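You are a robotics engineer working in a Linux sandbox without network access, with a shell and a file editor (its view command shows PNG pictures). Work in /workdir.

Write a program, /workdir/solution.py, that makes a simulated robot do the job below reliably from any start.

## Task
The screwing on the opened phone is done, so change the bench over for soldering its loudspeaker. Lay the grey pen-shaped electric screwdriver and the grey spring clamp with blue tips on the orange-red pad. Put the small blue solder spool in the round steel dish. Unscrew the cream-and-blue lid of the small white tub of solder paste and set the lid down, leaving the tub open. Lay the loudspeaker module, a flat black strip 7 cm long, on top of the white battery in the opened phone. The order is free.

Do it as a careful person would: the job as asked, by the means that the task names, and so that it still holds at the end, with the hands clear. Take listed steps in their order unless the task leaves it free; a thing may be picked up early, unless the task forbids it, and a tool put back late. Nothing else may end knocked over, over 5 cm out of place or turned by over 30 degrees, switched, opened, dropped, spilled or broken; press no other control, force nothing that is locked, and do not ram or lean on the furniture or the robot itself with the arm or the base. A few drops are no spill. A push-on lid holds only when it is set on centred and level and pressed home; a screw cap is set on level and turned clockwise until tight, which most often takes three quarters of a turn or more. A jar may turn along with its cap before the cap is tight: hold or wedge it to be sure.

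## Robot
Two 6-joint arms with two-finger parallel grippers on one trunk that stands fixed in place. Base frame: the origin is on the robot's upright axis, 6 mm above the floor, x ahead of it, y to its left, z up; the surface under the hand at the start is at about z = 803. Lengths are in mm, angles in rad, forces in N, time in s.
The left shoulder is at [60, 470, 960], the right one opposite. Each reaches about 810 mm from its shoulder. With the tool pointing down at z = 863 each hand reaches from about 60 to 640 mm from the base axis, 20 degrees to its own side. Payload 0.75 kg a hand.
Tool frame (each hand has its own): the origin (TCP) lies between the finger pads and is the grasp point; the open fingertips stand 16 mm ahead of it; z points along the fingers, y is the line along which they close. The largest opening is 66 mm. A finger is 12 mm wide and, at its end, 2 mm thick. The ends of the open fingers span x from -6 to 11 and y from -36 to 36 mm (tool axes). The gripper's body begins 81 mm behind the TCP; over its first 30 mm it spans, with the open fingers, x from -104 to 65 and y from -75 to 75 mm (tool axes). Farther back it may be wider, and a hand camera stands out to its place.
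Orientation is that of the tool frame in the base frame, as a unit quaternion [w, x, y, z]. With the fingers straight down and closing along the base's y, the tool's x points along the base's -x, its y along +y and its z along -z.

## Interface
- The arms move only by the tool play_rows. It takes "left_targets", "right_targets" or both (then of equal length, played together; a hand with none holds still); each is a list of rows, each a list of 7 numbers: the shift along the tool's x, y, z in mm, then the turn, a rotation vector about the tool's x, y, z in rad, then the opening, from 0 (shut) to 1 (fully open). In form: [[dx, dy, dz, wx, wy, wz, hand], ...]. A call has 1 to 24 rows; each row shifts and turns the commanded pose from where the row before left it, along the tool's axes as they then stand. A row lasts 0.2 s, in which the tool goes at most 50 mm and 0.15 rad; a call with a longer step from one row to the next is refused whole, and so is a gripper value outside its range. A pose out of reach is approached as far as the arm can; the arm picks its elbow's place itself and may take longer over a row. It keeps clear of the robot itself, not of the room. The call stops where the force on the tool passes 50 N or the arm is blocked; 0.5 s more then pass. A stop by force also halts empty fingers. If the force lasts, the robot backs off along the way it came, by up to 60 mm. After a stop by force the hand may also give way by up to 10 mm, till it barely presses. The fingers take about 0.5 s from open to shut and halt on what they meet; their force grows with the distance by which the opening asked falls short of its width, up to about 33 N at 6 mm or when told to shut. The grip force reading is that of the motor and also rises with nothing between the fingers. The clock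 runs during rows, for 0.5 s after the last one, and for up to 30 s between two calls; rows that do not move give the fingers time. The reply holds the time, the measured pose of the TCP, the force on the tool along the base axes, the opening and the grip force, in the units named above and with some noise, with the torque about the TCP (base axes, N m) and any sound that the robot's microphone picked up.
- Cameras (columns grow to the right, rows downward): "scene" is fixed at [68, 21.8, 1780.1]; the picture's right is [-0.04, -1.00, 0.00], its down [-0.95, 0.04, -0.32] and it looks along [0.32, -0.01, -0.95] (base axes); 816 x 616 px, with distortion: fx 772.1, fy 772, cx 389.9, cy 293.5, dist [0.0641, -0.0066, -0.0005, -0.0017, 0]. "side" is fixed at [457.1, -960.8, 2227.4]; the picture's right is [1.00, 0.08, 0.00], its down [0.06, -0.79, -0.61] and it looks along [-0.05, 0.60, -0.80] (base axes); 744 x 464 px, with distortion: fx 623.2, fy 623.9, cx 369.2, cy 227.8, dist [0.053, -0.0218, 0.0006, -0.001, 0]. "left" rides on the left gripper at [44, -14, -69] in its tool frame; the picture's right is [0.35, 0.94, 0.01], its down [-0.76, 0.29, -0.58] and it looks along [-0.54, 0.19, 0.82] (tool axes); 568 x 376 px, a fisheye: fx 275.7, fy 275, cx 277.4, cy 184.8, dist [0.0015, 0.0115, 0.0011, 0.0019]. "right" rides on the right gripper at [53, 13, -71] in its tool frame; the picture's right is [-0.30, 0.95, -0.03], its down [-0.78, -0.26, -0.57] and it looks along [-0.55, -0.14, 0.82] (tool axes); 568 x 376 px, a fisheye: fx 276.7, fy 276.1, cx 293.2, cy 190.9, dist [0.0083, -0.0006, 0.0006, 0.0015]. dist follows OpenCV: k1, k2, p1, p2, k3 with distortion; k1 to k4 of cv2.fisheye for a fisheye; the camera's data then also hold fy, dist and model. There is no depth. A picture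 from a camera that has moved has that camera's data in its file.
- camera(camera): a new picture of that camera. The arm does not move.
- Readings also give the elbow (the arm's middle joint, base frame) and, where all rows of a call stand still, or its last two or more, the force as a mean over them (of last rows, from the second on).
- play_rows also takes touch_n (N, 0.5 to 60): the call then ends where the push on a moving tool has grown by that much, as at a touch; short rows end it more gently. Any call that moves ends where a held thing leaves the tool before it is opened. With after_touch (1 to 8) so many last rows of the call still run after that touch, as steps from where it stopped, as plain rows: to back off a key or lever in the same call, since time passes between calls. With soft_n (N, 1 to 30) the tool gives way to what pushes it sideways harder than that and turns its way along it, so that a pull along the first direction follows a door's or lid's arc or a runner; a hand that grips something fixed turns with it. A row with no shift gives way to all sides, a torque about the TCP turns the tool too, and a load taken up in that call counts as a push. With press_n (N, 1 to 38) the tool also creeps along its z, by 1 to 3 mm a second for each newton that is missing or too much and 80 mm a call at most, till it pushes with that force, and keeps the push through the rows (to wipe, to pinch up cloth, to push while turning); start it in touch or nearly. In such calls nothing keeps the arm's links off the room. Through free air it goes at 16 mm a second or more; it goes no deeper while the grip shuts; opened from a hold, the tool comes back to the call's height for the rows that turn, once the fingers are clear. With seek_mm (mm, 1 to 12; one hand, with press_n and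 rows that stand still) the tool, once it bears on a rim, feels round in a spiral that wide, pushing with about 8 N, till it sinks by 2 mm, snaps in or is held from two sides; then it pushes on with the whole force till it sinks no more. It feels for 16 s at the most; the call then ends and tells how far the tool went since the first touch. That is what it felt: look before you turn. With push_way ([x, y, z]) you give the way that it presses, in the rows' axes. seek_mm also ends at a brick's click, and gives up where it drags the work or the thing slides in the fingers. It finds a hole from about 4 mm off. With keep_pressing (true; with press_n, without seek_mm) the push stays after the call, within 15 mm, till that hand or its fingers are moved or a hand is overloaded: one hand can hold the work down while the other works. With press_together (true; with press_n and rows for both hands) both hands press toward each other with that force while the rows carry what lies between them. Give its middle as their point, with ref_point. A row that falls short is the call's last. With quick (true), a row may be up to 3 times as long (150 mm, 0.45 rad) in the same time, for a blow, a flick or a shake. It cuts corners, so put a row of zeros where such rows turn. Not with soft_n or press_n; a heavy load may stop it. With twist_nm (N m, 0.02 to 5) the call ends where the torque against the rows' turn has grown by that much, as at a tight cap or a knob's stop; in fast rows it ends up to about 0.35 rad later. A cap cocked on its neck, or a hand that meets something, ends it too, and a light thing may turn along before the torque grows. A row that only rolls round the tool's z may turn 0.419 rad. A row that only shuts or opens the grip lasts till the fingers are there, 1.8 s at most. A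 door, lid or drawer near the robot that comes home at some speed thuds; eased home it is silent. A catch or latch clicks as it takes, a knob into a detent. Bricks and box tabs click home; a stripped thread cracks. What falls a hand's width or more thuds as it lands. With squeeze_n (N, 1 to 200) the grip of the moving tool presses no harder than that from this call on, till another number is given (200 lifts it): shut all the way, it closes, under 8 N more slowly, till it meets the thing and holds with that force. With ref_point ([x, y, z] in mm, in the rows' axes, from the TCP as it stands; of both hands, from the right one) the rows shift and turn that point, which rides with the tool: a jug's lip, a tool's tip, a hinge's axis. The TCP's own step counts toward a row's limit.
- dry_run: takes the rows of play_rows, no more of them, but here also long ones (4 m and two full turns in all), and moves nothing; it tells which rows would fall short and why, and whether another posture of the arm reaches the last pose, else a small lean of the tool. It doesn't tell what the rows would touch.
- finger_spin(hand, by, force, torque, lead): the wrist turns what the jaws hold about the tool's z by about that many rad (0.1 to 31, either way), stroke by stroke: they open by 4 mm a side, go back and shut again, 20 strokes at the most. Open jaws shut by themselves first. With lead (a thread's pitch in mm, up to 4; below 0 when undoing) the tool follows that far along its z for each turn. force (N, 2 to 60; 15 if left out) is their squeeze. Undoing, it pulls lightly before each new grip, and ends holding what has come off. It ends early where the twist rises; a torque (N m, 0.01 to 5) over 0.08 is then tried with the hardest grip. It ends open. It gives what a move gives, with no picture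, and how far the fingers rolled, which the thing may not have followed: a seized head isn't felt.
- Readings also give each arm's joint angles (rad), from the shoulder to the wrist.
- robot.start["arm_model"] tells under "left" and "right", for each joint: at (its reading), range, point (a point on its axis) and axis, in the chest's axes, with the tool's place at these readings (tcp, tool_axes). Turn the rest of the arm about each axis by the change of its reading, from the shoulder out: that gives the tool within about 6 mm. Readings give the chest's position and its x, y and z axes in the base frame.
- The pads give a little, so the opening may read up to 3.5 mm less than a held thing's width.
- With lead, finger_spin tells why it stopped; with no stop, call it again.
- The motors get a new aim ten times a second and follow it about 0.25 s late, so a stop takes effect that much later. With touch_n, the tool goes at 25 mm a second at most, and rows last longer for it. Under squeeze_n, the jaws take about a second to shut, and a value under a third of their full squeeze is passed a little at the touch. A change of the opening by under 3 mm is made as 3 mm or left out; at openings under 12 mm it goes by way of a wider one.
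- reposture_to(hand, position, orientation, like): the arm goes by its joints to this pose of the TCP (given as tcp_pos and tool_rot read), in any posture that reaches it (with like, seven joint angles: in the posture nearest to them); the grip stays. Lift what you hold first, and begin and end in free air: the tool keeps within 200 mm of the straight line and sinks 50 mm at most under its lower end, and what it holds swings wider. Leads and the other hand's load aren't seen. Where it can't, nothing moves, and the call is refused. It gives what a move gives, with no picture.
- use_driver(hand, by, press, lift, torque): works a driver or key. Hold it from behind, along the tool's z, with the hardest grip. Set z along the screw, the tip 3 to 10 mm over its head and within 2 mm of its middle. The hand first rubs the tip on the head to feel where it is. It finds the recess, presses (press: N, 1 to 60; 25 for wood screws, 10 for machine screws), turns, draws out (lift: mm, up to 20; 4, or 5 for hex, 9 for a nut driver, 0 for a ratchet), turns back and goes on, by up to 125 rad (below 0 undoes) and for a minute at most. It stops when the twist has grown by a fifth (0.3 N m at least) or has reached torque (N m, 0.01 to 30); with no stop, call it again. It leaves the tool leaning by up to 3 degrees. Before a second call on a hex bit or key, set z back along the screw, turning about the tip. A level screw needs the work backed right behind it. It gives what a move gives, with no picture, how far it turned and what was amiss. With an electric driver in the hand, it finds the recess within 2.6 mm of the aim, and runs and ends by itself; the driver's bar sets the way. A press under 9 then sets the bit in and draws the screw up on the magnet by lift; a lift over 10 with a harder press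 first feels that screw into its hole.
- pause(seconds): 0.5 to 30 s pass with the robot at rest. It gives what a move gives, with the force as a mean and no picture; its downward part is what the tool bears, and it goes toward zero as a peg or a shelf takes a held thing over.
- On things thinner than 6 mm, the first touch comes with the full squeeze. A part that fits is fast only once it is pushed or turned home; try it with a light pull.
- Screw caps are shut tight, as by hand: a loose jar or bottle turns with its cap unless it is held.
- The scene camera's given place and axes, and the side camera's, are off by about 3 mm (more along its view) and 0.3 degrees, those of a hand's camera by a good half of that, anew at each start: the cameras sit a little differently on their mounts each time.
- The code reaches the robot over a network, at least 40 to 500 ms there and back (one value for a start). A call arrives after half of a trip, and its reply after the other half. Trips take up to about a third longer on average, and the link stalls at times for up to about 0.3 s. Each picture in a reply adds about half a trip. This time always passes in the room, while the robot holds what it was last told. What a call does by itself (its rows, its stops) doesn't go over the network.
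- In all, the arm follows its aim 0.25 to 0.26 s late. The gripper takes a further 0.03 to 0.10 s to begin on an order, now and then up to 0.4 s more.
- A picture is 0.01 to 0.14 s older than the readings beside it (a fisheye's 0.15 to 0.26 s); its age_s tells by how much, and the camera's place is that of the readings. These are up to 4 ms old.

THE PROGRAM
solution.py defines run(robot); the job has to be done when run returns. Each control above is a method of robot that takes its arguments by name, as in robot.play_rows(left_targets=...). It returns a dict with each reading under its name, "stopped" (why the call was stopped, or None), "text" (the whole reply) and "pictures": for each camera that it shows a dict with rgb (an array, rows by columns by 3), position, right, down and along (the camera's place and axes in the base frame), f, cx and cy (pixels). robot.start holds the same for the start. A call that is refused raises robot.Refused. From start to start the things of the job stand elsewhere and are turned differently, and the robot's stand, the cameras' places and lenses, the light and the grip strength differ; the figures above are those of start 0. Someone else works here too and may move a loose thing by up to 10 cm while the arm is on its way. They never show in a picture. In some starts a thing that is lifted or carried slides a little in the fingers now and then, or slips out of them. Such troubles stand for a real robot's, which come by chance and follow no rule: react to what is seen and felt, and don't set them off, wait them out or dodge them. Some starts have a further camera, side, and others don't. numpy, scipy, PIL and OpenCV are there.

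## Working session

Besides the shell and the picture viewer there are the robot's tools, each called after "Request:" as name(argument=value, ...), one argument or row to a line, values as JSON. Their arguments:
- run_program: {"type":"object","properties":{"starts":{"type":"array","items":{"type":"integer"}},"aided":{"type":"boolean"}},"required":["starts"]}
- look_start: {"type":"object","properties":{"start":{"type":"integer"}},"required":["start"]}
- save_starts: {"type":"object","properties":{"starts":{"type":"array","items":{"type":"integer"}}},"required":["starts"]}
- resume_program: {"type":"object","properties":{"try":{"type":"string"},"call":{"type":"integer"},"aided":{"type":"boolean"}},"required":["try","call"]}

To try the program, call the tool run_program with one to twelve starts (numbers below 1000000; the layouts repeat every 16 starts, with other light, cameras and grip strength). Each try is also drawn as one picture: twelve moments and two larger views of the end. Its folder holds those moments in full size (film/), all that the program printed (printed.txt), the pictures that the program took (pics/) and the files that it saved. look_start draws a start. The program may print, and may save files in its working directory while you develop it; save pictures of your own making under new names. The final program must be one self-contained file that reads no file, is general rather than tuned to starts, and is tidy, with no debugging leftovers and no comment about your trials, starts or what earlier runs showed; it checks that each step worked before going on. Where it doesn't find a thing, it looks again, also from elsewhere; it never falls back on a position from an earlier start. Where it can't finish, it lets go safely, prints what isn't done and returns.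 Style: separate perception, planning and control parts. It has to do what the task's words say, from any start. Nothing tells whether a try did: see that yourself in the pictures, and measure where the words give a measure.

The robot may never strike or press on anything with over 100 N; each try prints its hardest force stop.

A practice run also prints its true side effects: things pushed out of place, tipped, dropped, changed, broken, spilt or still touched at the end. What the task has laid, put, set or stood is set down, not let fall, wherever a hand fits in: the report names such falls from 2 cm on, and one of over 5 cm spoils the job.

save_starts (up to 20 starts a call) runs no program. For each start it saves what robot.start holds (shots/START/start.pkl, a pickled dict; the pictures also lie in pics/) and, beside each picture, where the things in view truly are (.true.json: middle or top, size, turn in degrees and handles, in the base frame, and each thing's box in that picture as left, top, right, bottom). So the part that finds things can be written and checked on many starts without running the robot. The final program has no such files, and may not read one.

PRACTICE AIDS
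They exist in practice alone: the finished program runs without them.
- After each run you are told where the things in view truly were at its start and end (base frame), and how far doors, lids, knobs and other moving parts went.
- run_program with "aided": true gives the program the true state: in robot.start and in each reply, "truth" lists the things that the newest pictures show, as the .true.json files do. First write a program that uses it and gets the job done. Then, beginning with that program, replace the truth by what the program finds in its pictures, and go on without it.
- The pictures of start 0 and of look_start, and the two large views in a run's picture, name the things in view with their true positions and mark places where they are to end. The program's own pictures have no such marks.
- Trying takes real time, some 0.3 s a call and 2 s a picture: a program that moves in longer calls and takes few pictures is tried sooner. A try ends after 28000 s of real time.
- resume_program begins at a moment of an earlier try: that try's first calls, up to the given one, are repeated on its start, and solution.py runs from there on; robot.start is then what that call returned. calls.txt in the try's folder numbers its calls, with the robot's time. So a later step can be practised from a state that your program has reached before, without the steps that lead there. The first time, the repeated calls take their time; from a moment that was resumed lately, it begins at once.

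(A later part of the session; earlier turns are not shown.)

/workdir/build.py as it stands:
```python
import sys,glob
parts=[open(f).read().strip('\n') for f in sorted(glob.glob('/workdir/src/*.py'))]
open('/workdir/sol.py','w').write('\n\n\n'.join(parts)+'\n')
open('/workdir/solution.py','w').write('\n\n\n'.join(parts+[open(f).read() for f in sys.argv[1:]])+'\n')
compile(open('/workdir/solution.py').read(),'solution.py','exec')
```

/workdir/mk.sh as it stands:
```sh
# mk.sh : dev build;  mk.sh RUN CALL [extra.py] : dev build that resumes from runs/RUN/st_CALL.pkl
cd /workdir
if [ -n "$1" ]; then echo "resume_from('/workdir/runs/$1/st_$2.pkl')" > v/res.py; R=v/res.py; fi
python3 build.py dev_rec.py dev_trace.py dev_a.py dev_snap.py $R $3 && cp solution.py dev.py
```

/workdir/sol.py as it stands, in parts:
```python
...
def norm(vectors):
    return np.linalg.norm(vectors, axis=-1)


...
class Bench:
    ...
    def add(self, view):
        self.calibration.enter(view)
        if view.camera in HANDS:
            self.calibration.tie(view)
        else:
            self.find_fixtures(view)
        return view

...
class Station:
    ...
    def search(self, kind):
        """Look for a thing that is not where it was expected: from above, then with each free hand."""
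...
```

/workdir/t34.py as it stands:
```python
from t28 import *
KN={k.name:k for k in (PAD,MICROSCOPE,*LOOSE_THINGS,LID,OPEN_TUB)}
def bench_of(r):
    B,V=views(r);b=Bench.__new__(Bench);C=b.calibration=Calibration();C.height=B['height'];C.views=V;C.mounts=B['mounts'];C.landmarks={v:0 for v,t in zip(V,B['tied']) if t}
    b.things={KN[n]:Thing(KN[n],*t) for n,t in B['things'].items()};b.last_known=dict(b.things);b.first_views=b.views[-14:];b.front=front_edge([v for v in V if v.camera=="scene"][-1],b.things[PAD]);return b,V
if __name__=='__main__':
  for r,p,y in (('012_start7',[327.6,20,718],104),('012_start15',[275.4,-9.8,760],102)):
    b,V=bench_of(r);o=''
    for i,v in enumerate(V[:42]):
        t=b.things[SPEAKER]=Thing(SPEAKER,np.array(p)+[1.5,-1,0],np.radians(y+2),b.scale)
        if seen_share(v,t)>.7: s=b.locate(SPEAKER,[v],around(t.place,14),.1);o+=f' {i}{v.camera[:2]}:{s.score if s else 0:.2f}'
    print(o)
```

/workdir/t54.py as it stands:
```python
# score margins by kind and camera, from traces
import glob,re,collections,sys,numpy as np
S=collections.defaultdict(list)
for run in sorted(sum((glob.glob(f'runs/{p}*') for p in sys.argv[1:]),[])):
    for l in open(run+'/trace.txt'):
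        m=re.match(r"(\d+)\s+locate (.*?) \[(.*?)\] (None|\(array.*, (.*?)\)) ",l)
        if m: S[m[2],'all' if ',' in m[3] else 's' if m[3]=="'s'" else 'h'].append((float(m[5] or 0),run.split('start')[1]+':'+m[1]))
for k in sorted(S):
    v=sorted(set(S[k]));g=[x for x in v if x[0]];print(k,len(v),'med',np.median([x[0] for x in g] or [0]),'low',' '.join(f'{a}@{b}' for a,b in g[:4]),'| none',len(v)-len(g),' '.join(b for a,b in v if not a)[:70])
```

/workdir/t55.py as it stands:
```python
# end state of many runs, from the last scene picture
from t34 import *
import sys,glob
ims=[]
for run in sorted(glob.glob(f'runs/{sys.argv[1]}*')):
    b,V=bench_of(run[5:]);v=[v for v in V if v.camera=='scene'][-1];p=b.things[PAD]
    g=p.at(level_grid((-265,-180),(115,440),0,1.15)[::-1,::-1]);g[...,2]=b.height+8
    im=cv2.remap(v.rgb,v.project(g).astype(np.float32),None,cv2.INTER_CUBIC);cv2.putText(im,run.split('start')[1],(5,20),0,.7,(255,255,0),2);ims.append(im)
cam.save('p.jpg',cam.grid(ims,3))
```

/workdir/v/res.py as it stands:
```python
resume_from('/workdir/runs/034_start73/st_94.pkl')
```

```bash
cd /workdir; python3 - <<'E'
import glob,re,numpy as np
for f in sorted(glob.glob('runs/02[159]*/trace.txt')+glob.glob('runs/03[34]*/trace.txt')):
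    first={};took=set();o=''
    for l in open(f):
        m=re.match(r"(\d+)\s+locate (.*?) \[.*?\] \(array\(\[(.*?)\]",l)
        if m:
            p=np.array(eval(m[3]));d=np.linalg.norm(p-first.setdefault(m[2],p))
            if d>10 and m[2] not in took and m[2] not in('microscope','pad'): o+=f' {m[1]}:{m[2]}:{d:.0f}'
        m=re.search(r"grip .*'(.*?)'",l)
        if m: took.add(m[1])
    if o: print(f,o)
E
export OMP_NUM_THREADS=1; sh mk.sh; python3 t55.py 034; python3 t54.py 034
```

```text
runs/025_start42/trace.txt  170:loudspeaker:16
runs/033_start64/trace.txt  169:loudspeaker:108 172:loudspeaker:102 175:loudspeaker:88 178:loudspeaker:92 195:loudspeaker:99 198:loudspeaker:101 209:loudspeaker:111 212:loudspeaker:98 215:loudspeaker:103 229:loudspeaker:128 234:loudspeaker:69 269:loudspeaker:368 273:loudspeaker:368
('clamp', 'all') 12 med 0.73 low 0.7@72:40 0.72@73:40 0.72@74:40 0.72@77:40 | none 0 
('clamp', 'h') 25 med 0.75 low 0.6@69:101 0.72@70:97 0.73@70:82 0.73@74:78 | none 2 69:96 77:96
('clamp', 's') 10 med 0.54 low 0.36@71:187 0.41@74:184 0.42@69:98 0.46@69:201 | none 0 
('dish', 'all') 12 med 0.8 low 0.65@76:40 0.65@77:40 0.76@80:40 0.77@71:40 | none 0 
('dish', 'h') 12 med 0.49 low 0.41@69:53 0.43@71:53 0.47@74:51 0.48@68:53 | none 2 73:52 80:52
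('dish', 's') 11 med 0.67 low 0.61@80:188 0.66@69:201 0.66@72:183 0.67@68:184 | none 0 
('lid', 'h') 12 med 0.915 low 0.89@77:147 0.9@70:147 0.9@72:143 0.91@68:142 | none 0 
('lid', 's') 10 med 0.835 low 0.79@69:201 0.8@80:188 0.81@70:192 0.82@71:187 | none 0 
('loudspeaker', 'all') 12 med 0.72 low 0.69@72:40 0.71@75:40 0.71@76:40 0.72@68:40 | none 0 
('loudspeaker', 'h') 24 med 0.7 low 0.48@70:170 0.48@71:183 0.49@78:192 0.51@71:167 | none 1 70:189
('loudspeaker', 's') 14 med 0.74 low 0.62@73:171 0.63@73:288 0.65@69:201 0.69@72:183 | none 0 
('microscope', 's') 58 med 0.8 low 0.55@77:100 0.55@77:187 0.55@77:3 0.55@77:40 | none 0 
('open tub', 'h') 12 med 0.95 low 0.9@73:285 0.94@80:165 0.95@69:174 0.95@70:164 | none 0 
('open tub', 's') 13 med 0.9 low 0.82@71:187 0.86@70:192 0.88@74:184 0.89@68:184 | none 3 73:172 73:226 75:112
('pad', 's') 58 med 0.52 low 0.37@76:188 0.37@77:100 0.38@76:96 0.38@77:187 | none 0 
('phone', 'all') 12 med 0.765 low 0.73@70:40 0.76@69:40 0.76@71:40 0.76@74:40 | none 0 
('phone', 'h') 12 med 0.0 low  | none 12 68:175 69:192 70:183 71:177 72:174 73:161 74:174 75:192 76:179 77:178 
('phone', 's') 13 med 0.66 low 0.51@75:202 0.58@74:184 0.63@69:201 0.64@73:171 | none 0 
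('screwdriver', 'all') 12 med 0.735 low 0.71@70:40 0.71@72:40 0.73@74:40 0.73@75:40 | none 0 
('screwdriver', 'h') 24 med 0.74 low 0.66@69:78 0.66@73:77 0.66@80:75 0.67@77:77 | none 0 
('screwdriver', 's') 5 med 0.62 low 0.49@77:187 0.57@76:188 0.62@69:201 0.66@80:188 | none 0 
('spool', 'all') 12 med 0.93 low 0.88@76:40 0.89@68:40 0.9@71:40 0.91@72:40 | none 0 
('spool', 'h') 24 med 0.94 low 0.81@70:44 0.81@76:43 0.82@69:43 0.84@75:43 | none 0 
('spool', 's') 11 med 0.76 low 0.32@78:195 0.62@71:187 0.65@70:192 0.65@74:184 | none 0 
('tub', 'all') 12 med 0.91 low 0.86@74:40 0.88@80:40 0.89@70:40 0.89@72:40 | none 0 
('tub', 'h') 17 med 0.91 low 0.69@71:98 0.85@77:103 0.86@74:99 0.9@73:230 | none 1 75:117
('tub', 's') 1 med 0.8 low 0.8@73:171 | none 0 
```

View /workdir/v/p.jpg

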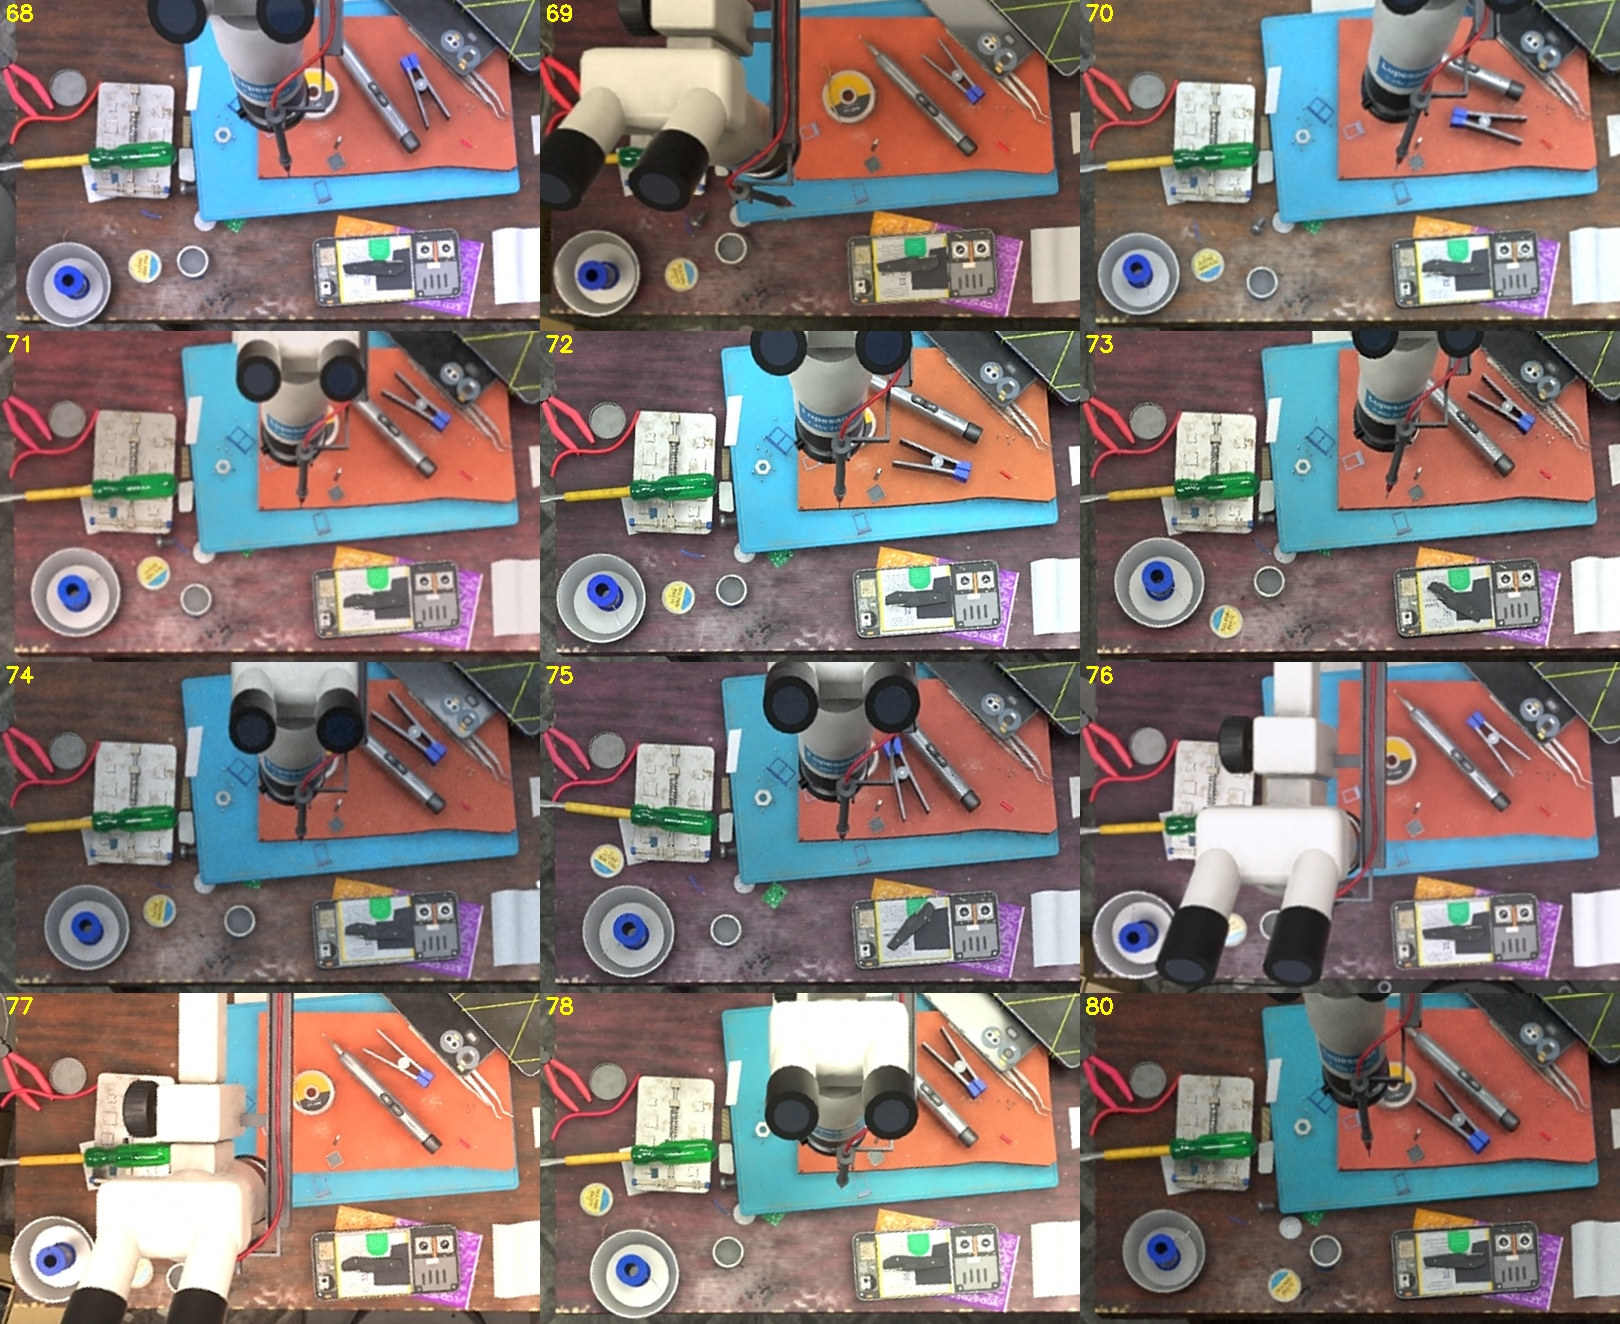

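```bash
cd /workdir && sh mk.sh; rm -rf src_037; cp -r src src_037
```

```text
(no output)
```

Request:
run_program(
  starts=[79,81,82,83,84,85,86,87,88,89,90,91],
)

```text
start 79: the program ran to its end; ended at 601 s after 200 calls; force stops 0; side effects: none; picture: runs/037_start79/film.png
truly, at the start (base frame, mm): electric screwdriver middle [337.0, -93.0, 757.0], turned -81.0 degrees; heat pad middle [458.0, -22.0, 763.0], turned -88.0 degrees; solder spool middle [268.0, 174.0, 761.0], turned -86.0 degrees; parts dish top [290.0, 304.0, 750.0], turned -96.0 degrees; solder paste tub middle [259.0, 95.0, 757.0], turned -70.0 degrees; loudspeaker module middle [302.0, 73.0, 750.0], turned 2.0 degrees; phone battery middle [279.0, -14.0, 756.0], turned -84.0 degrees; spring clamp middle [275.0, -225.0, 754.0], turned -3.0 degrees; focus knob middle [446.0, 117.0, 1071.0], turned to -0.0 degrees (shut -150.0, open 150.0); microscope head middle [369.0, 77.0, 1071.0], slid to -0.0 (shut -19.0, open 19.0); red test probe middle [329.0, 68.0, 954.0], turned 98.0 degrees; heat-shrink sleeve middle [408.0, -106.0, 768.0], turned -127.0 degrees; loosen button middle [339.0, -105.0, 766.0], slid to -0.0 (shut 0.0, open 1.0); tighten button middle [337.0, -90.0, 767.0], slid to -0.0 (shut 0.0, open 1.0); tweezers leg middle [482.0, -105.0, 767.0], turned to -0.0 degrees (shut 0.0, open 4.0); tweezers leg middle [488.0, -87.0, 765.0], turned to -0.0 degrees (shut 0.0, open 2.0)
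truly, at the end (base frame, mm): electric screwdriver middle [458.0, -26.0, 772.0], turned -129.0 degrees; heat pad middle [458.0, -22.0, 763.0], turned -88.0 degrees; solder spool middle [300.0, 302.0, 764.0], turned -95.0 degrees; parts dish top [292.0, 303.0, 750.0], turned -96.0 degrees; solder paste tub middle [253.0, 96.0, 757.0], turned -71.0 degrees; loudspeaker module middle [275.0, -12.0, 759.0], turned 94.0 degrees; phone battery middle [278.0, -13.0, 756.0], turned -84.0 degrees; spring clamp middle [501.0, -37.0, 769.0], turned -120.0 degrees; spray trigger middle [281.0, -416.0, 760.0], turned to -0.0 degrees (shut 0.0, open 22.0); 9 V battery middle [413.0, -535.0, 772.0], turned -68.0 degrees; pliers arm middle [388.0, -464.0, 752.0], turned to 0.0 degrees (shut 0.0, open 28.0); alcohol sprayer middle [294.0, -375.0, 764.0], turned 4.0 degrees; orange pliers middle [383.0, -455.0, 752.0], turned -3.0 degrees; large USB connector middle [449.0, -438.0, 752.0], turned -12.0 degrees; white cable middle [391.0, -344.0, 756.0]; button middle [406.0, -690.0, 801.0], slid to -0.0 (shut 0.0, open 1.0)
truly, parts that move: focus knob turns from -150 (shut) to 150 (open) degrees: -0 at the start, -0 to -0 on the way, -0 at the end; microscope head slides from -19 (shut) to 19 (open) mm: -0 at the start, -0 to -0 on the way, -0 at the end; loosen button slides from 0 (shut) to 1 (open) mm: -0 at the start, -0 to -0 on the way, -0 at the end; tighten button slides from 0 (shut) to 1 (open) mm: -0 at the start, -0 to -0 on the way, -0 at the end; tweezers leg turns from 0 (shut) to 4 (open) degrees: -0 at the start, -0 to -0 on the way, -0 at the end; tweezers leg turns from 0 (shut) to 2 (open) degrees: -0 at the start, -0 to -0 on the way, -0 at the end; spray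 trigger turns from 0 (shut) to 22 (open) degrees: -0 at the start, -0 to -0 on the way, -0 at the end; pliers arm turns from 0 (shut) to 28 (open) degrees: 0 at the start, 0 to 0 on the way, 0 at the end
Trying to lay the screwdriver on the pad: stopped in row 10 (right hand): the held thing left the tool; the commanded pose is now the measured one.
The bench is changed over.

start 81: the program ran to its end; ended at 505 s after 191 calls; force stops 0; side effects: none; picture: runs/037_start81/film.png
truly, at the start (base frame, mm): electric screwdriver middle [338.0, -78.0, 783.0], turned -85.0 degrees; heat pad middle [472.0, -12.0, 789.0], turned -93.0 degrees; solder spool middle [302.0, 230.0, 787.0], turned 52.0 degrees; parts dish top [318.0, 340.0, 776.0], turned -105.0 degrees; solder paste tub middle [305.0, 172.0, 783.0], turned -96.0 degrees; loudspeaker module middle [315.0, 100.0, 776.0], turned -3.0 degrees; phone battery middle [283.0, 10.0, 781.0], turned -90.0 degrees; spring clamp middle [263.0, -216.0, 780.0], turned -3.0 degrees; focus knob middle [470.0, 135.0, 1114.0], turned to -0.0 degrees (shut -150.0, open 150.0); red test probe middle [343.0, 93.0, 990.0], turned 101.0 degrees; microscope head middle [386.0, 99.0, 1114.0], slid to -0.0 (shut -20.0, open 20.0); tighten button middle [339.0, -74.0, 793.0], slid to -0.0 (shut 0.0, open 1.0); loosen button middle [340.0, -90.0, 793.0], slid to -0.0 (shut 0.0, open 1.0); opened phone middle [283.0, -4.0, 781.0], turned -89.0 degrees; screwdriver bit middle [331.0, 5.0, 784.0], turned to 0.0 degrees (shut 0.0, open 360.0); padded envelope middle [287.0, -23.0, 775.0], turned -104.0 degrees
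truly, at the end (base frame, mm): electric screwdriver middle [470.0, -5.0, 799.0], turned -141.0 degrees; heat pad middle [472.0, -12.0, 789.0], turned -93.0 degrees; solder spool middle [308.0, 339.0, 791.0], turned 79.0 degrees; parts dish top [316.0, 338.0, 776.0], turned -106.0 degrees; solder paste tub middle [305.0, 173.0, 783.0], turned -96.0 degrees; loudspeaker module middle [278.0, 15.0, 785.0], turned 91.0 degrees; phone battery middle [283.0, 10.0, 781.0], turned -91.0 degrees; spring clamp middle [488.0, -41.0, 796.0], turned 41.0 degrees; 9 V battery middle [376.0, -554.0, 799.0], turned -93.0 degrees; spray trigger middle [252.0, -412.0, 784.0], turned to -0.0 degrees (shut 0.0, open 22.0); pliers arm middle [363.0, -472.0, 778.0], turned to 0.0 degrees (shut 0.0, open 28.0); orange pliers middle [358.0, -461.0, 778.0], turned -7.0 degrees; alcohol sprayer middle [268.0, -369.0, 788.0], turned 0.0 degrees; parts dish middle [316.0, 338.0, 784.0], turned -106.0 degrees; large USB connector middle [439.0, -430.0, 778.0], turned -22.0 degrees; cotton bud middle [240.0, -339.0, 776.0], turned -70.0 degrees
truly, parts that move: focus knob turns from -150 (shut) to 150 (open) degrees: -0 at the start, -0 to -0 on the way, -0 at the end; microscope head slides from -20 (shut) to 20 (open) mm: -0 at the start, -0 to -0 on the way, -0 at the end; tighten button slides from 0 (shut) to 1 (open) mm: -0 at the start, -0 to -0 on the way, -0 at the end; loosen button slides from 0 (shut) to 1 (open) mm: -0 at the start, -0 to -0 on the way, -0 at the end; screwdriver bit turns from 0 (shut) to 360 (open) degrees: 0 at the start, 0 to 0 on the way, 0 at the end; pliers arm turns from 0 (shut) to 28 (open) degrees: 0 at the start, 0 to 0 on the way, 0 at the end; spray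 trigger turns from 0 (shut) to 22 (open) degrees: -0 at the start, -0 to -0 on the way, -0 at the end; sprung jaw slides from 0 (shut) to 15 (open) mm: -0 at the start, -0 to -0 on the way, -0 at the end
The bench is changed over.

start 82: the program ran to its end; ended at 572 s after 188 calls; force stops 0; side effects: none; picture: runs/037_start82/film.png
truly, at the start (base frame, mm): electric screwdriver middle [372.0, -131.0, 749.0], turned -79.0 degrees; heat pad middle [492.0, -55.0, 755.0], turned -87.0 degrees; solder spool middle [315.0, 94.0, 753.0], turned 77.0 degrees; parts dish top [301.0, 259.0, 742.0], turned -79.0 degrees; solder paste tub middle [301.0, 140.0, 749.0], turned -81.0 degrees; loudspeaker module middle [332.0, 34.0, 742.0], turned 3.0 degrees; phone battery middle [312.0, -53.0, 747.0], turned -83.0 degrees; spring clamp middle [315.0, -264.0, 746.0], turned -1.0 degrees; red test probe middle [360.0, 31.0, 946.0], turned 113.0 degrees; tub lid middle [301.0, 140.0, 759.0], turned -81.0 degrees; microscope head middle [400.0, 41.0, 1064.0], slid to -0.0 (shut -19.0, open 19.0); plastic washer middle [355.0, 131.0, 742.0], turned -75.0 degrees; small circuit board middle [361.0, 78.0, 741.0], turned -15.0 degrees; hex bolt middle [386.0, 150.0, 746.0], turned -79.0 degrees; wire offcut middle [360.0, 156.0, 741.0], turned -131.0 degrees; plastic block middle [411.0, 153.0, 744.0], turned -87.0 degrees
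truly, at the end (base frame, mm): electric screwdriver middle [482.0, -62.0, 765.0], turned -131.0 degrees; heat pad middle [492.0, -55.0, 755.0], turned -87.0 degrees; solder spool middle [297.0, 249.0, 757.0], turned 128.0 degrees; parts dish top [303.0, 255.0, 742.0], turned -78.0 degrees; solder paste tub middle [301.0, 141.0, 749.0], turned -83.0 degrees; loudspeaker module middle [313.0, -49.0, 751.0], turned -50.0 degrees; phone battery middle [313.0, -52.0, 747.0], turned -83.0 degrees; spring clamp middle [515.0, -82.0, 761.0], turned 40.0 degrees; spray trigger middle [327.0, -455.0, 751.0], turned to -0.0 degrees (shut 0.0, open 22.0); alcohol sprayer middle [339.0, -413.0, 756.0], turned 5.0 degrees; long driver bit middle [301.0, -362.0, 742.0], turned -33.0 degrees; orange pliers middle [430.0, -491.0, 744.0], turned -1.0 degrees; pliers arm middle [436.0, -500.0, 745.0], turned to -0.0 degrees (shut 0.0, open 28.0); cotton bud middle [321.0, -352.0, 742.0], turned -24.0 degrees; white cable middle [425.0, -383.0, 745.0]; 9 V battery middle [470.0, -580.0, 764.0], turned -93.0 degrees
truly, parts that move: microscope head slides from -19 (shut) to 19 (open) mm: -0 at the start, -0 to -0 on the way, -0 at the end; loosen button slides from 0 (shut) to 1 (open) mm: -0 at the start, -0 to -0 on the way, -0 at the end; tighten button slides from 0 (shut) to 1 (open) mm: -0 at the start, -0 to -0 on the way, -0 at the end; spray trigger turns from 0 (shut) to 22 (open) degrees: -0 at the start, -0 to -0 on the way, -0 at the end; pliers arm turns from 0 (shut) to 28 (open) degrees: -0 at the start, -0 to -0 on the way, -0 at the end; sprung jaw slides from 0 (shut) to 14 (open) mm: -0 at the start, -0 to -0 on the way, -0 at the end; clamp arm turns from 0 (shut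) to 26 (open) degrees: -0 at the start, -0 to -0 on the way, -0 at the end; screwdriver bit turns from 0 (shut) to 360 (open) degrees: 0 at the start, 0 to 0 on the way, -0 at the end
The bench is changed over.

start 83: the program ran to its end; ended at 507 s after 196 calls; force stops 0; side effects: none; picture: runs/037_start83/film.png
truly, at the start (base frame, mm): electric screwdriver middle [367.0, -111.0, 824.0], turned -84.0 degrees; heat pad middle [504.0, -40.0, 830.0], turned -91.0 degrees; solder spool middle [321.0, 208.0, 828.0], turned 47.0 degrees; parts dish top [314.0, 340.0, 816.0], turned -79.0 degrees; solder paste tub middle [316.0, 132.0, 823.0], turned -100.0 degrees; loudspeaker module middle [339.0, 73.0, 816.0], turned -2.0 degrees; phone battery middle [308.0, -22.0, 822.0], turned -88.0 degrees; spring clamp middle [296.0, -256.0, 820.0], turned -10.0 degrees; loosen button middle [369.0, -124.0, 834.0], slid to -0.0 (shut 0.0, open 1.0); tighten button middle [368.0, -107.0, 834.0], slid to -0.0 (shut 0.0, open 1.0); flat screwdriver middle [438.0, 308.0, 841.0], turned -88.0 degrees; lint-free wipe middle [309.0, -194.0, 817.0], its own corners [[265.0, -161.0, 815.0], [268.0, -232.0, 815.0], [353.0, -228.0, 815.0], [350.0, -160.0, 815.0]], 100% lying open; padded envelope middle [313.0, -55.0, 815.0], turned -103.0 degrees; opened phone middle [308.0, -36.0, 822.0], turned -88.0 degrees; heat-shrink sleeve middle [445.0, -129.0, 836.0], turned -130.0 degrees; screwdriver bit middle [358.0, -25.0, 825.0], turned to -0.0 degrees (shut 0.0, open 360.0)
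truly, at the end (base frame, mm): electric screwdriver middle [501.0, -33.0, 841.0], turned -141.0 degrees; heat pad middle [505.0, -40.0, 830.0], turned -92.0 degrees; solder spool middle [306.0, 342.0, 832.0], turned 50.0 degrees; parts dish top [314.0, 339.0, 816.0], turned -80.0 degrees; solder paste tub middle [317.0, 129.0, 823.0], turned -101.0 degrees; loudspeaker module middle [307.0, -21.0, 826.0], turned 89.0 degrees; phone battery middle [306.0, -22.0, 822.0], turned -88.0 degrees; spring clamp middle [525.0, -75.0, 837.0], turned -141.0 degrees; spray trigger middle [287.0, -461.0, 826.0], turned to -0.0 degrees (shut 0.0, open 22.0); alcohol sprayer middle [304.0, -417.0, 831.0], turned 0.0 degrees; orange pliers middle [396.0, -510.0, 819.0], turned -6.0 degrees; pliers arm middle [402.0, -521.0, 819.0], turned to -0.0 degrees (shut 0.0, open 28.0); long driver bit middle [268.0, -358.0, 816.0], turned -38.0 degrees; parts dish middle [314.0, 339.0, 825.0], turned -80.0 degrees; cotton bud middle [290.0, -348.0, 816.0], turned -29.0 degrees; 9 V battery middle [418.0, -602.0, 840.0], turned -94.0 degrees
truly, parts that move: loosen button slides from 0 (shut) to 1 (open) mm: -0 at the start, -0 to -0 on the way, -0 at the end; tighten button slides from 0 (shut) to 1 (open) mm: -0 at the start, -0 to -0 on the way, -0 at the end; screwdriver bit turns from 0 (shut) to 360 (open) degrees: -0 at the start, -0 to -0 on the way, -0 at the end; spray trigger turns from 0 (shut) to 22 (open) degrees: -0 at the start, -0 to -0 on the way, -0 at the end; pliers arm turns from 0 (shut) to 28 (open) degrees: -0 at the start, -0 to -0 on the way, -0 at the end; sprung jaw slides from 0 (shut) to 16 (open) mm: -0 at the start, -0 to -0 on the way, -0 at the end;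 clamp arm turns from 0 (shut) to 26 (open) degrees: -0 at the start, -0 to -0 on the way, -0 at the end; tweezers leg turns from 0 (shut) to 4 (open) degrees: -0 at the start, -0 to -0 on the way, -0 at the end
The bench is changed over.

start 84: the program ran to its end; ended at 503 s after 182 calls; force stops 0; side effects: none; picture: runs/037_start84/film.png
truly, at the start (base frame, mm): electric screwdriver middle [376.0, -187.0, 807.0], turned -88.0 degrees; heat pad middle [516.0, -127.0, 813.0], turned -96.0 degrees; solder spool middle [357.0, 62.0, 811.0], turned 37.0 degrees; parts dish top [344.0, 256.0, 800.0], turned -89.0 degrees; solder paste tub middle [352.0, 113.0, 806.0], turned -82.0 degrees; loudspeaker module middle [361.0, -4.0, 799.0], turned -6.0 degrees; phone battery middle [324.0, -94.0, 805.0], turned -92.0 degrees; spring clamp middle [302.0, -323.0, 804.0], turned -8.0 degrees; red test probe middle [390.0, -12.0, 1020.0], turned 95.0 degrees; microscope head middle [434.0, -8.0, 1147.0], slid to -0.0 (shut -21.0, open 21.0); tighten button middle [376.0, -183.0, 817.0], slid to -0.0 (shut 0.0, open 1.0); loosen button middle [377.0, -200.0, 817.0], slid to -0.0 (shut 0.0, open 1.0); heat-shrink sleeve middle [451.0, -210.0, 819.0], turned -135.0 degrees; focus knob middle [522.0, 24.0, 1147.0], turned to -0.0 degrees (shut -150.0, open 150.0); screwdriver bit middle [373.0, -102.0, 808.0], turned to 0.0 degrees (shut 0.0, open 360.0); padded envelope middle [326.0, -128.0, 799.0], turned -107.0 degrees
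truly, at the end (base frame, mm): electric screwdriver middle [516.0, -125.0, 823.0], turned -141.0 degrees; heat pad middle [516.0, -127.0, 813.0], turned -96.0 degrees; solder spool middle [334.0, 255.0, 815.0], turned 75.0 degrees; parts dish top [343.0, 256.0, 800.0], turned -89.0 degrees; solder paste tub middle [351.0, 112.0, 806.0], turned -83.0 degrees; loudspeaker module middle [324.0, -92.0, 809.0], turned -93.0 degrees; phone battery middle [322.0, -96.0, 805.0], turned -92.0 degrees; spring clamp middle [534.0, -162.0, 820.0], turned 40.0 degrees; alcohol sprayer middle [288.0, -483.0, 812.0], turned -2.0 degrees; spray trigger middle [269.0, -526.0, 808.0], turned to -0.0 degrees (shut 0.0, open 22.0); cotton bud middle [272.0, -465.0, 799.0], turned -64.0 degrees; white cable middle [378.0, -453.0, 803.0]; long driver bit middle [255.0, -417.0, 799.0], turned -46.0 degrees; yellow toothbrush middle [367.0, -402.0, 803.0], turned -14.0 degrees; needle probe middle [388.0, -370.0, 803.0], turned -10.0 degrees; white toothbrush middle [404.0, -396.0, 804.0], turned -14.0 degrees
truly, parts that move: microscope head slides from -21 (shut) to 21 (open) mm: -0 at the start, -0 to -0 on the way, -0 at the end; tighten button slides from 0 (shut) to 1 (open) mm: -0 at the start, -0 to -0 on the way, -0 at the end; loosen button slides from 0 (shut) to 1 (open) mm: -0 at the start, -0 to -0 on the way, -0 at the end; focus knob turns from -150 (shut) to 150 (open) degrees: -0 at the start, -0 to -0 on the way, -0 at the end; screwdriver bit turns from 0 (shut) to 360 (open) degrees: 0 at the start, 0 to 0 on the way, -0 at the end; spray trigger turns from 0 (shut) to 22 (open) degrees: -0 at the start, -0 to -0 on the way, -0 at the end; sprung jaw slides from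 0 (shut) to 15 (open) mm: -0 at the start, -0 to -0 on the way, -0 at the end; clamp arm turns from 0 (shut) to 26 (open) degrees: -0 at the start, -0 to -0 on the way, -0 at the end
The bench is changed over.

start 85: the program ran to its end; ended at 532 s after 202 calls; force stops 0; side effects: none; picture: runs/037_start85/film.png
truly, at the start (base frame, mm): electric screwdriver middle [445.0, -96.0, 822.0], turned -78.0 degrees; heat pad middle [574.0, -9.0, 828.0], turned -85.0 degrees; solder spool middle [328.0, 130.0, 826.0], turned -9.0 degrees; parts dish top [332.0, 344.0, 814.0], turned -102.0 degrees; solder paste tub middle [375.0, 194.0, 821.0], turned -98.0 degrees; loudspeaker module middle [396.0, 84.0, 814.0], turned 5.0 degrees; phone battery middle [376.0, -13.0, 820.0], turned -81.0 degrees; spring clamp middle [391.0, -249.0, 818.0], turned 0.0 degrees; red test probe middle [426.0, 81.0, 1038.0], turned 110.0 degrees; microscope head middle [470.0, 94.0, 1167.0], slid to -0.0 (shut -21.0, open 21.0); tighten button middle [445.0, -92.0, 832.0], slid to -0.0 (shut 0.0, open 1.0); loosen button middle [449.0, -109.0, 832.0], slid to -0.0 (shut 0.0, open 1.0); opened phone middle [378.0, -26.0, 820.0], turned -81.0 degrees; padded envelope middle [385.0, -46.0, 813.0], turned -96.0 degrees; lint-free wipe middle [397.0, -185.0, 815.0], its own corners [[349.0, -157.0, 812.0], [361.0, -228.0, 812.0], [445.0, -213.0, 812.0], [434.0, -146.0, 812.0]], 100% lying open; tub lid middle [375.0, 194.0, 833.0], turned -31.0 degrees
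truly, at the end (base frame, mm): electric screwdriver middle [566.0, -13.0, 839.0], turned -130.0 degrees; heat pad middle [575.0, -10.0, 828.0], turned -85.0 degrees; solder spool middle [336.0, 353.0, 830.0], turned 0.0 degrees; parts dish top [335.0, 344.0, 814.0], turned -103.0 degrees; solder paste tub middle [376.0, 188.0, 821.0], turned -100.0 degrees; loudspeaker module middle [378.0, -13.0, 824.0], turned -81.0 degrees; phone battery middle [378.0, -14.0, 820.0], turned -81.0 degrees; spring clamp middle [597.0, -39.0, 835.0], turned 51.0 degrees; spray trigger middle [390.0, -461.0, 824.0], turned to -0.0 degrees (shut 0.0, open 22.0); alcohol sprayer middle [387.0, -414.0, 829.0], turned 24.0 degrees; parts dish middle [335.0, 344.0, 823.0], turned -103.0 degrees; cotton bud middle [395.0, -340.0, 814.0], turned -23.0 degrees; thin rubber ring middle [360.0, -284.0, 813.0], turned -85.0 degrees; orange pliers middle [520.0, -489.0, 816.0], turned 1.0 degrees; pliers arm middle [526.0, -500.0, 817.0], turned to -0.0 degrees (shut 0.0, open 28.0); blank card middle [463.0, 310.0, 812.0], turned -85.0 degrees
truly, parts that move: microscope head slides from -21 (shut) to 21 (open) mm: -0 at the start, -0 to -0 on the way, -0 at the end; tighten button slides from 0 (shut) to 1 (open) mm: -0 at the start, -0 to -0 on the way, -0 at the end; loosen button slides from 0 (shut) to 1 (open) mm: -0 at the start, -0 to -0 on the way, -0 at the end; screwdriver bit turns from 0 (shut) to 360 (open) degrees: 0 at the start, 0 to 0 on the way, 0 at the end; spray trigger turns from 0 (shut) to 22 (open) degrees: -0 at the start, -0 to -0 on the way, -0 at the end; pliers arm turns from 0 (shut) to 28 (open) degrees: -0 at the start, -0 to -0 on the way, -0 at the end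; sprung jaw slides from 0 (shut) to 15 (open) mm: -0 at the start, -0 to -0 on the way, -0 at the end; clamp arm turns from 0 (shut) to 26 (open) degrees: -0 at the start, -0 to -0 on the way, -0 at the end
The bench is changed over.

start 86: the program ran to its end; ended at 558 s after 194 calls; force stops 0; side effects: none; picture: runs/037_start86/film.png
truly, at the start (base frame, mm): electric screwdriver middle [383.0, -176.0, 706.0], turned -89.0 degrees; heat pad middle [508.0, -125.0, 712.0], turned -97.0 degrees; solder spool middle [357.0, 57.0, 709.0], turned 78.0 degrees; parts dish top [376.0, 227.0, 699.0], turned -88.0 degrees; solder paste tub middle [348.0, 104.0, 706.0], turned -110.0 degrees; loudspeaker module middle [373.0, -14.0, 699.0], turned -7.0 degrees; phone battery middle [339.0, -93.0, 704.0], turned -93.0 degrees; spring clamp middle [307.0, -291.0, 703.0], turned -11.0 degrees; microscope head middle [438.0, -19.0, 1006.0], slid to -0.0 (shut -19.0, open 19.0); red test probe middle [398.0, -22.0, 893.0], turned 89.0 degrees; heat-shrink sleeve middle [450.0, -197.0, 717.0], turned -136.0 degrees; loosen button middle [384.0, -187.0, 715.0], slid to -0.0 (shut 0.0, open 1.0); straight tweezers middle [424.0, -326.0, 708.0], turned -5.0 degrees; tweezers leg middle [424.0, -331.0, 707.0], turned to -0.0 degrees (shut 0.0, open 4.0); stock tag middle [456.0, -282.0, 698.0], turned -97.0 degrees; small USB connector middle [380.0, -292.0, 700.0], turned 104.0 degrees
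truly, at the end (base frame, mm): electric screwdriver middle [510.0, -118.0, 720.0], turned -150.0 degrees; heat pad middle [508.0, -125.0, 712.0], turned -97.0 degrees; solder spool middle [369.0, 219.0, 713.0], turned 135.0 degrees; parts dish top [375.0, 224.0, 699.0], turned -89.0 degrees; solder paste tub middle [347.0, 102.0, 706.0], turned -108.0 degrees; loudspeaker module middle [334.0, -94.0, 708.0], turned -88.0 degrees; phone battery middle [338.0, -94.0, 704.0], turned -93.0 degrees; spring clamp middle [526.0, -152.0, 717.0], turned 32.0 degrees; alcohol sprayer middle [289.0, -442.0, 712.0], turned 8.0 degrees; spray trigger middle [279.0, -482.0, 708.0], turned to -0.0 degrees (shut 0.0, open 22.0); orange pliers middle [378.0, -524.0, 701.0], turned -11.0 degrees; pliers arm middle [381.0, -533.0, 701.0], turned to -0.0 degrees (shut 0.0, open 28.0); cotton bud middle [298.0, -375.0, 699.0], turned -34.0 degrees; white cable middle [405.0, -413.0, 702.0]; yellow toothbrush middle [373.0, -364.0, 702.0], turned -15.0 degrees; 9 V battery middle [399.0, -616.0, 720.0], turned -114.0 degrees
truly, parts that move: microscope head slides from -19 (shut) to 19 (open) mm: -0 at the start, -0 to -0 on the way, -0 at the end; loosen button slides from 0 (shut) to 1 (open) mm: -0 at the start, -0 to -0 on the way, -0 at the end; tweezers leg turns from 0 (shut) to 4 (open) degrees: -0 at the start, -0 to -0 on the way, -0 at the end; tighten button slides from 0 (shut) to 1 (open) mm: -0 at the start, -0 to -0 on the way, -0 at the end; spray trigger turns from 0 (shut) to 22 (open) degrees: -0 at the start, -0 to -0 on the way, -0 at the end; pliers arm turns from 0 (shut) to 28 (open) degrees: -0 at the start, -0 to -0 on the way, -0 at the end; sprung jaw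 slides from 0 (shut) to 14 (open) mm: -0 at the start, -0 to -0 on the way, -0 at the end; clamp arm turns from 0 (shut) to 26 (open) degrees: -0 at the start, -0 to -0 on the way, -0 at the end
The bench is changed over.

start 87: the program ran to its end; ended at 558 s after 196 calls; force stops 0; side effects: none; picture: runs/037_start87/film.png
truly, at the start (base frame, mm): electric screwdriver middle [388.0, -50.0, 717.0], turned -76.0 degrees; heat pad middle [499.0, 28.0, 723.0], turned -84.0 degrees; solder spool middle [322.0, 142.0, 721.0], turned -167.0 degrees; parts dish top [297.0, 327.0, 711.0], turned -81.0 degrees; solder paste tub middle [304.0, 203.0, 717.0], turned -95.0 degrees; loudspeaker module middle [342.0, 107.0, 710.0], turned 6.0 degrees; phone battery middle [326.0, 21.0, 715.0], turned -80.0 degrees; spring clamp middle [339.0, -182.0, 714.0], turned 2.0 degrees; focus knob middle [477.0, 161.0, 1020.0], turned to -0.0 degrees (shut -150.0, open 150.0); loosen button middle [391.0, -62.0, 726.0], slid to -0.0 (shut 0.0, open 1.0); red test probe middle [368.0, 104.0, 907.0], turned 108.0 degrees; tighten button middle [388.0, -47.0, 726.0], slid to -0.0 (shut 0.0, open 1.0); heat-shrink sleeve middle [458.0, -57.0, 728.0], turned -123.0 degrees; small USB connector middle [385.0, -167.0, 711.0], turned 135.0 degrees; lint-free wipe middle [347.0, -130.0, 711.0], its own corners [[304.0, -106.0, 709.0], [316.0, -168.0, 709.0], [390.0, -153.0, 709.0], [379.0, -95.0, 709.0]], 100% lying open; microscope head middle [406.0, 116.0, 1020.0], slid to -0.0 (shut -19.0, open 19.0)
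truly, at the end (base frame, mm): electric screwdriver middle [500.0, 34.0, 732.0], turned -130.0 degrees; heat pad middle [500.0, 29.0, 723.0], turned -84.0 degrees; solder spool middle [302.0, 318.0, 725.0], turned -141.0 degrees; parts dish top [298.0, 326.0, 711.0], turned -80.0 degrees; solder paste tub middle [304.0, 202.0, 717.0], turned -94.0 degrees; loudspeaker module middle [318.0, 18.0, 719.0], turned 113.0 degrees; phone battery middle [325.0, 20.0, 715.0], turned -80.0 degrees; spring clamp middle [527.0, -4.0, 728.0], turned -119.0 degrees; spray trigger middle [360.0, -365.0, 719.0], turned to -0.0 degrees (shut 0.0, open 22.0); parts dish middle [298.0, 326.0, 718.0], turned -80.0 degrees; alcohol sprayer middle [369.0, -324.0, 723.0], turned 8.0 degrees; 9 V battery middle [491.0, -471.0, 731.0], turned -69.0 degrees; pliers arm middle [467.0, -403.0, 712.0], turned to -0.0 degrees (shut 0.0, open 28.0); button middle [501.0, -619.0, 759.0], slid to -0.0 (shut 0.0, open 1.0); orange pliers middle [461.0, -394.0, 712.0], turned 2.0 degrees; red jumper lead middle [449.0, 364.0, 715.0]
truly, parts that move: focus knob turns from -150 (shut) to 150 (open) degrees: -0 at the start, -0 to -0 on the way, -0 at the end; loosen button slides from 0 (shut) to 1 (open) mm: -0 at the start, -0 to -0 on the way, -0 at the end; tighten button slides from 0 (shut) to 1 (open) mm: -0 at the start, -0 to -0 on the way, -0 at the end; microscope head slides from -19 (shut) to 19 (open) mm: -0 at the start, -0 to -0 on the way, -0 at the end; spray trigger turns from 0 (shut) to 22 (open) degrees: -0 at the start, -0 to -0 on the way, -0 at the end; pliers arm turns from 0 (shut) to 28 (open) degrees: -0 at the start, -0 to -0 on the way, -0 at the end; pliers arm turns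 from 0 (shut) to 28 (open) degrees: -0 at the start, -0 to -0 on the way, -0 at the end; sprung jaw slides from 0 (shut) to 14 (open) mm: -0 at the start, -0 to -0 on the way, -0 at the end
Trying to lay the clamp on the pad: stopped in row 8 (right hand): the held thing left the tool; the commanded pose is now the measured one.
The bench is changed over.

start 88: the program ran to its end; ended at 502 s after 190 calls; force stops 0; side effects: none; picture: runs/037_start88/film.png
truly, at the start (base frame, mm): electric screwdriver middle [336.0, -86.0, 804.0], turned -84.0 degrees; heat pad middle [469.0, -18.0, 810.0], turned -92.0 degrees; solder spool middle [273.0, 141.0, 809.0], turned 73.0 degrees; parts dish top [293.0, 355.0, 797.0], turned -92.0 degrees; solder paste tub middle [295.0, 211.0, 803.0], turned -81.0 degrees; loudspeaker module middle [309.0, 92.0, 796.0], turned -2.0 degrees; phone battery middle [278.0, 0.0, 802.0], turned -88.0 degrees; spring clamp middle [262.0, -223.0, 801.0], turned -6.0 degrees; red test probe middle [337.0, 86.0, 1013.0], turned 93.0 degrees; focus knob middle [465.0, 131.0, 1138.0], turned to -0.0 degrees (shut -150.0, open 150.0); microscope head middle [381.0, 93.0, 1138.0], slid to -0.0 (shut -21.0, open 21.0); flat screwdriver middle [405.0, 320.0, 821.0], turned -88.0 degrees; sprung jaw middle [404.0, 271.0, 807.0], slid to -0.0 (shut 0.0, open 16.0); board holder middle [432.0, 269.0, 804.0], turned -4.0 degrees; steel ring middle [434.0, 168.0, 805.0], turned -78.0 degrees; plastic block middle [404.0, 211.0, 798.0], turned -92.0 degrees
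truly, at the end (base frame, mm): electric screwdriver middle [490.0, -10.0, 819.0], turned -120.0 degrees; heat pad middle [469.0, -18.0, 810.0], turned -92.0 degrees; solder spool middle [284.0, 349.0, 813.0], turned 96.0 degrees; parts dish top [291.0, 353.0, 797.0], turned -92.0 degrees; solder paste tub middle [295.0, 209.0, 803.0], turned -82.0 degrees; loudspeaker module middle [277.0, 1.0, 806.0], turned 90.0 degrees; phone battery middle [278.0, 2.0, 802.0], turned -88.0 degrees; spring clamp middle [428.0, -14.0, 818.0], turned 70.0 degrees; spray trigger middle [257.0, -426.0, 806.0], turned to -0.0 degrees (shut 0.0, open 22.0); pliers arm middle [368.0, -484.0, 799.0], turned to 0.0 degrees (shut 0.0, open 28.0); orange pliers middle [363.0, -474.0, 798.0], turned -6.0 degrees; alcohol sprayer middle [273.0, -383.0, 811.0], turned 0.0 degrees; 9 V battery middle [386.0, -577.0, 819.0], turned -118.0 degrees; parts dish middle [291.0, 353.0, 805.0], turned -92.0 degrees; long driver bit middle [239.0, -326.0, 796.0], turned -38.0 degrees; cotton bud middle [260.0, -317.0, 796.0], turned -29.0 degrees
truly, parts that move: focus knob turns from -150 (shut) to 150 (open) degrees: -0 at the start, -0 to -0 on the way, -0 at the end; microscope head slides from -21 (shut) to 21 (open) mm: -0 at the start, -0 to -0 on the way, -0 at the end; sprung jaw slides from 0 (shut) to 16 (open) mm: -0 at the start, -0 to -0 on the way, -0 at the end; tighten button slides from 0 (shut) to 1 (open) mm: -0 at the start, -0 to -0 on the way, -0 at the end; loosen button slides from 0 (shut) to 1 (open) mm: -0 at the start, -0 to -0 on the way, -0 at the end; screwdriver bit turns from 0 (shut) to 360 (open) degrees: 0 at the start, 0 to 0 on the way, -0 at the end; spray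 trigger turns from 0 (shut) to 22 (open) degrees: -0 at the start, -0 to -0 on the way, -0 at the end; pliers arm turns from 0 (shut) to 28 (open) degrees: 0 at the start, 0 to 0 on the way, 0 at the end
The bench is changed over.

start 89: the program ran to its end; ended at 638 s after 244 calls; force stops 0; side effects: none; picture: runs/037_start89/film.png
truly, at the start (base frame, mm): electric screwdriver middle [430.0, -87.0, 737.0], turned -76.0 degrees; heat pad middle [542.0, -8.0, 742.0], turned -84.0 degrees; solder spool middle [344.0, 109.0, 741.0], turned 122.0 degrees; parts dish top [348.0, 295.0, 730.0], turned -88.0 degrees; solder paste tub middle [363.0, 181.0, 736.0], turned -91.0 degrees; loudspeaker module middle [382.0, 72.0, 730.0], turned 6.0 degrees; phone battery middle [367.0, -15.0, 735.0], turned -80.0 degrees; spring clamp middle [380.0, -226.0, 733.0], turned 4.0 degrees; microscope head middle [448.0, 82.0, 1043.0], slid to -0.0 (shut -19.0, open 19.0); red test probe middle [409.0, 69.0, 928.0], turned 96.0 degrees; focus knob middle [519.0, 126.0, 1043.0], turned to -0.0 degrees (shut -150.0, open 150.0); tighten button middle [430.0, -84.0, 746.0], slid to -0.0 (shut 0.0, open 1.0); loosen button middle [433.0, -98.0, 745.0], slid to -0.0 (shut 0.0, open 1.0); heat-shrink sleeve middle [501.0, -93.0, 747.0], turned -123.0 degrees; lint-free wipe middle [388.0, -167.0, 731.0], its own corners [[345.0, -143.0, 728.0], [357.0, -206.0, 728.0], [432.0, -191.0, 728.0], [420.0, -132.0, 728.0]], 100% lying open; padded envelope middle [375.0, -44.0, 729.0], turned -95.0 degrees
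truly, at the end (base frame, mm): electric screwdriver middle [541.0, -9.0, 752.0], turned -132.0 degrees; heat pad middle [542.0, -7.0, 742.0], turned -84.0 degrees; solder spool middle [342.0, 283.0, 745.0], turned 145.0 degrees; parts dish top [347.0, 291.0, 730.0], turned -88.0 degrees; solder paste tub middle [366.0, 185.0, 736.0], turned -91.0 degrees; loudspeaker module middle [362.0, -15.0, 739.0], turned 69.0 degrees; phone battery middle [365.0, -14.0, 735.0], turned -80.0 degrees; spring clamp middle [572.0, -38.0, 748.0], turned -123.0 degrees; spray trigger middle [402.0, -405.0, 739.0], turned to -0.0 degrees (shut 0.0, open 22.0); alcohol sprayer middle [411.0, -364.0, 743.0], turned 8.0 degrees; parts dish middle [347.0, 291.0, 738.0], turned -88.0 degrees; long driver bit middle [372.0, -316.0, 730.0], turned -30.0 degrees; cotton bud middle [391.0, -305.0, 730.0], turned -21.0 degrees; 9 V battery middle [525.0, -516.0, 751.0], turned -119.0 degrees; pliers arm middle [510.0, -443.0, 732.0], turned to -0.0 degrees (shut 0.0, open 28.0); orange pliers middle [504.0, -435.0, 731.0], turned 2.0 degrees
truly, parts that move: microscope head slides from -19 (shut) to 19 (open) mm: -0 at the start, -0 to -0 on the way, -0 at the end; focus knob turns from -150 (shut) to 150 (open) degrees: -0 at the start, -0 to -0 on the way, -0 at the end; tighten button slides from 0 (shut) to 1 (open) mm: -0 at the start, -0 to -0 on the way, -0 at the end; loosen button slides from 0 (shut) to 1 (open) mm: -0 at the start, -0 to -0 on the way, -0 at the end; spray trigger turns from 0 (shut) to 22 (open) degrees: -0 at the start, -0 to -0 on the way, -0 at the end; pliers arm turns from 0 (shut) to 28 (open) degrees: -0 at the start, -0 to -0 on the way, -0 at the end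; sprung jaw slides from 0 (shut) to 14 (open) mm: -0 at the start, -0 to -0 on the way, -0 at the end; clamp arm turns from 0 (shut) to 26 (open) degrees: -0 at the start, -0 to -0 on the way, -0 at the end
Trying to open the tub and set its lid down: the left hand missed the tub.
The bench is changed over.

start 90: the program ran to its end; ended at 535 s after 195 calls; force stops 0; side effects: none; picture: runs/037_start90/film.png
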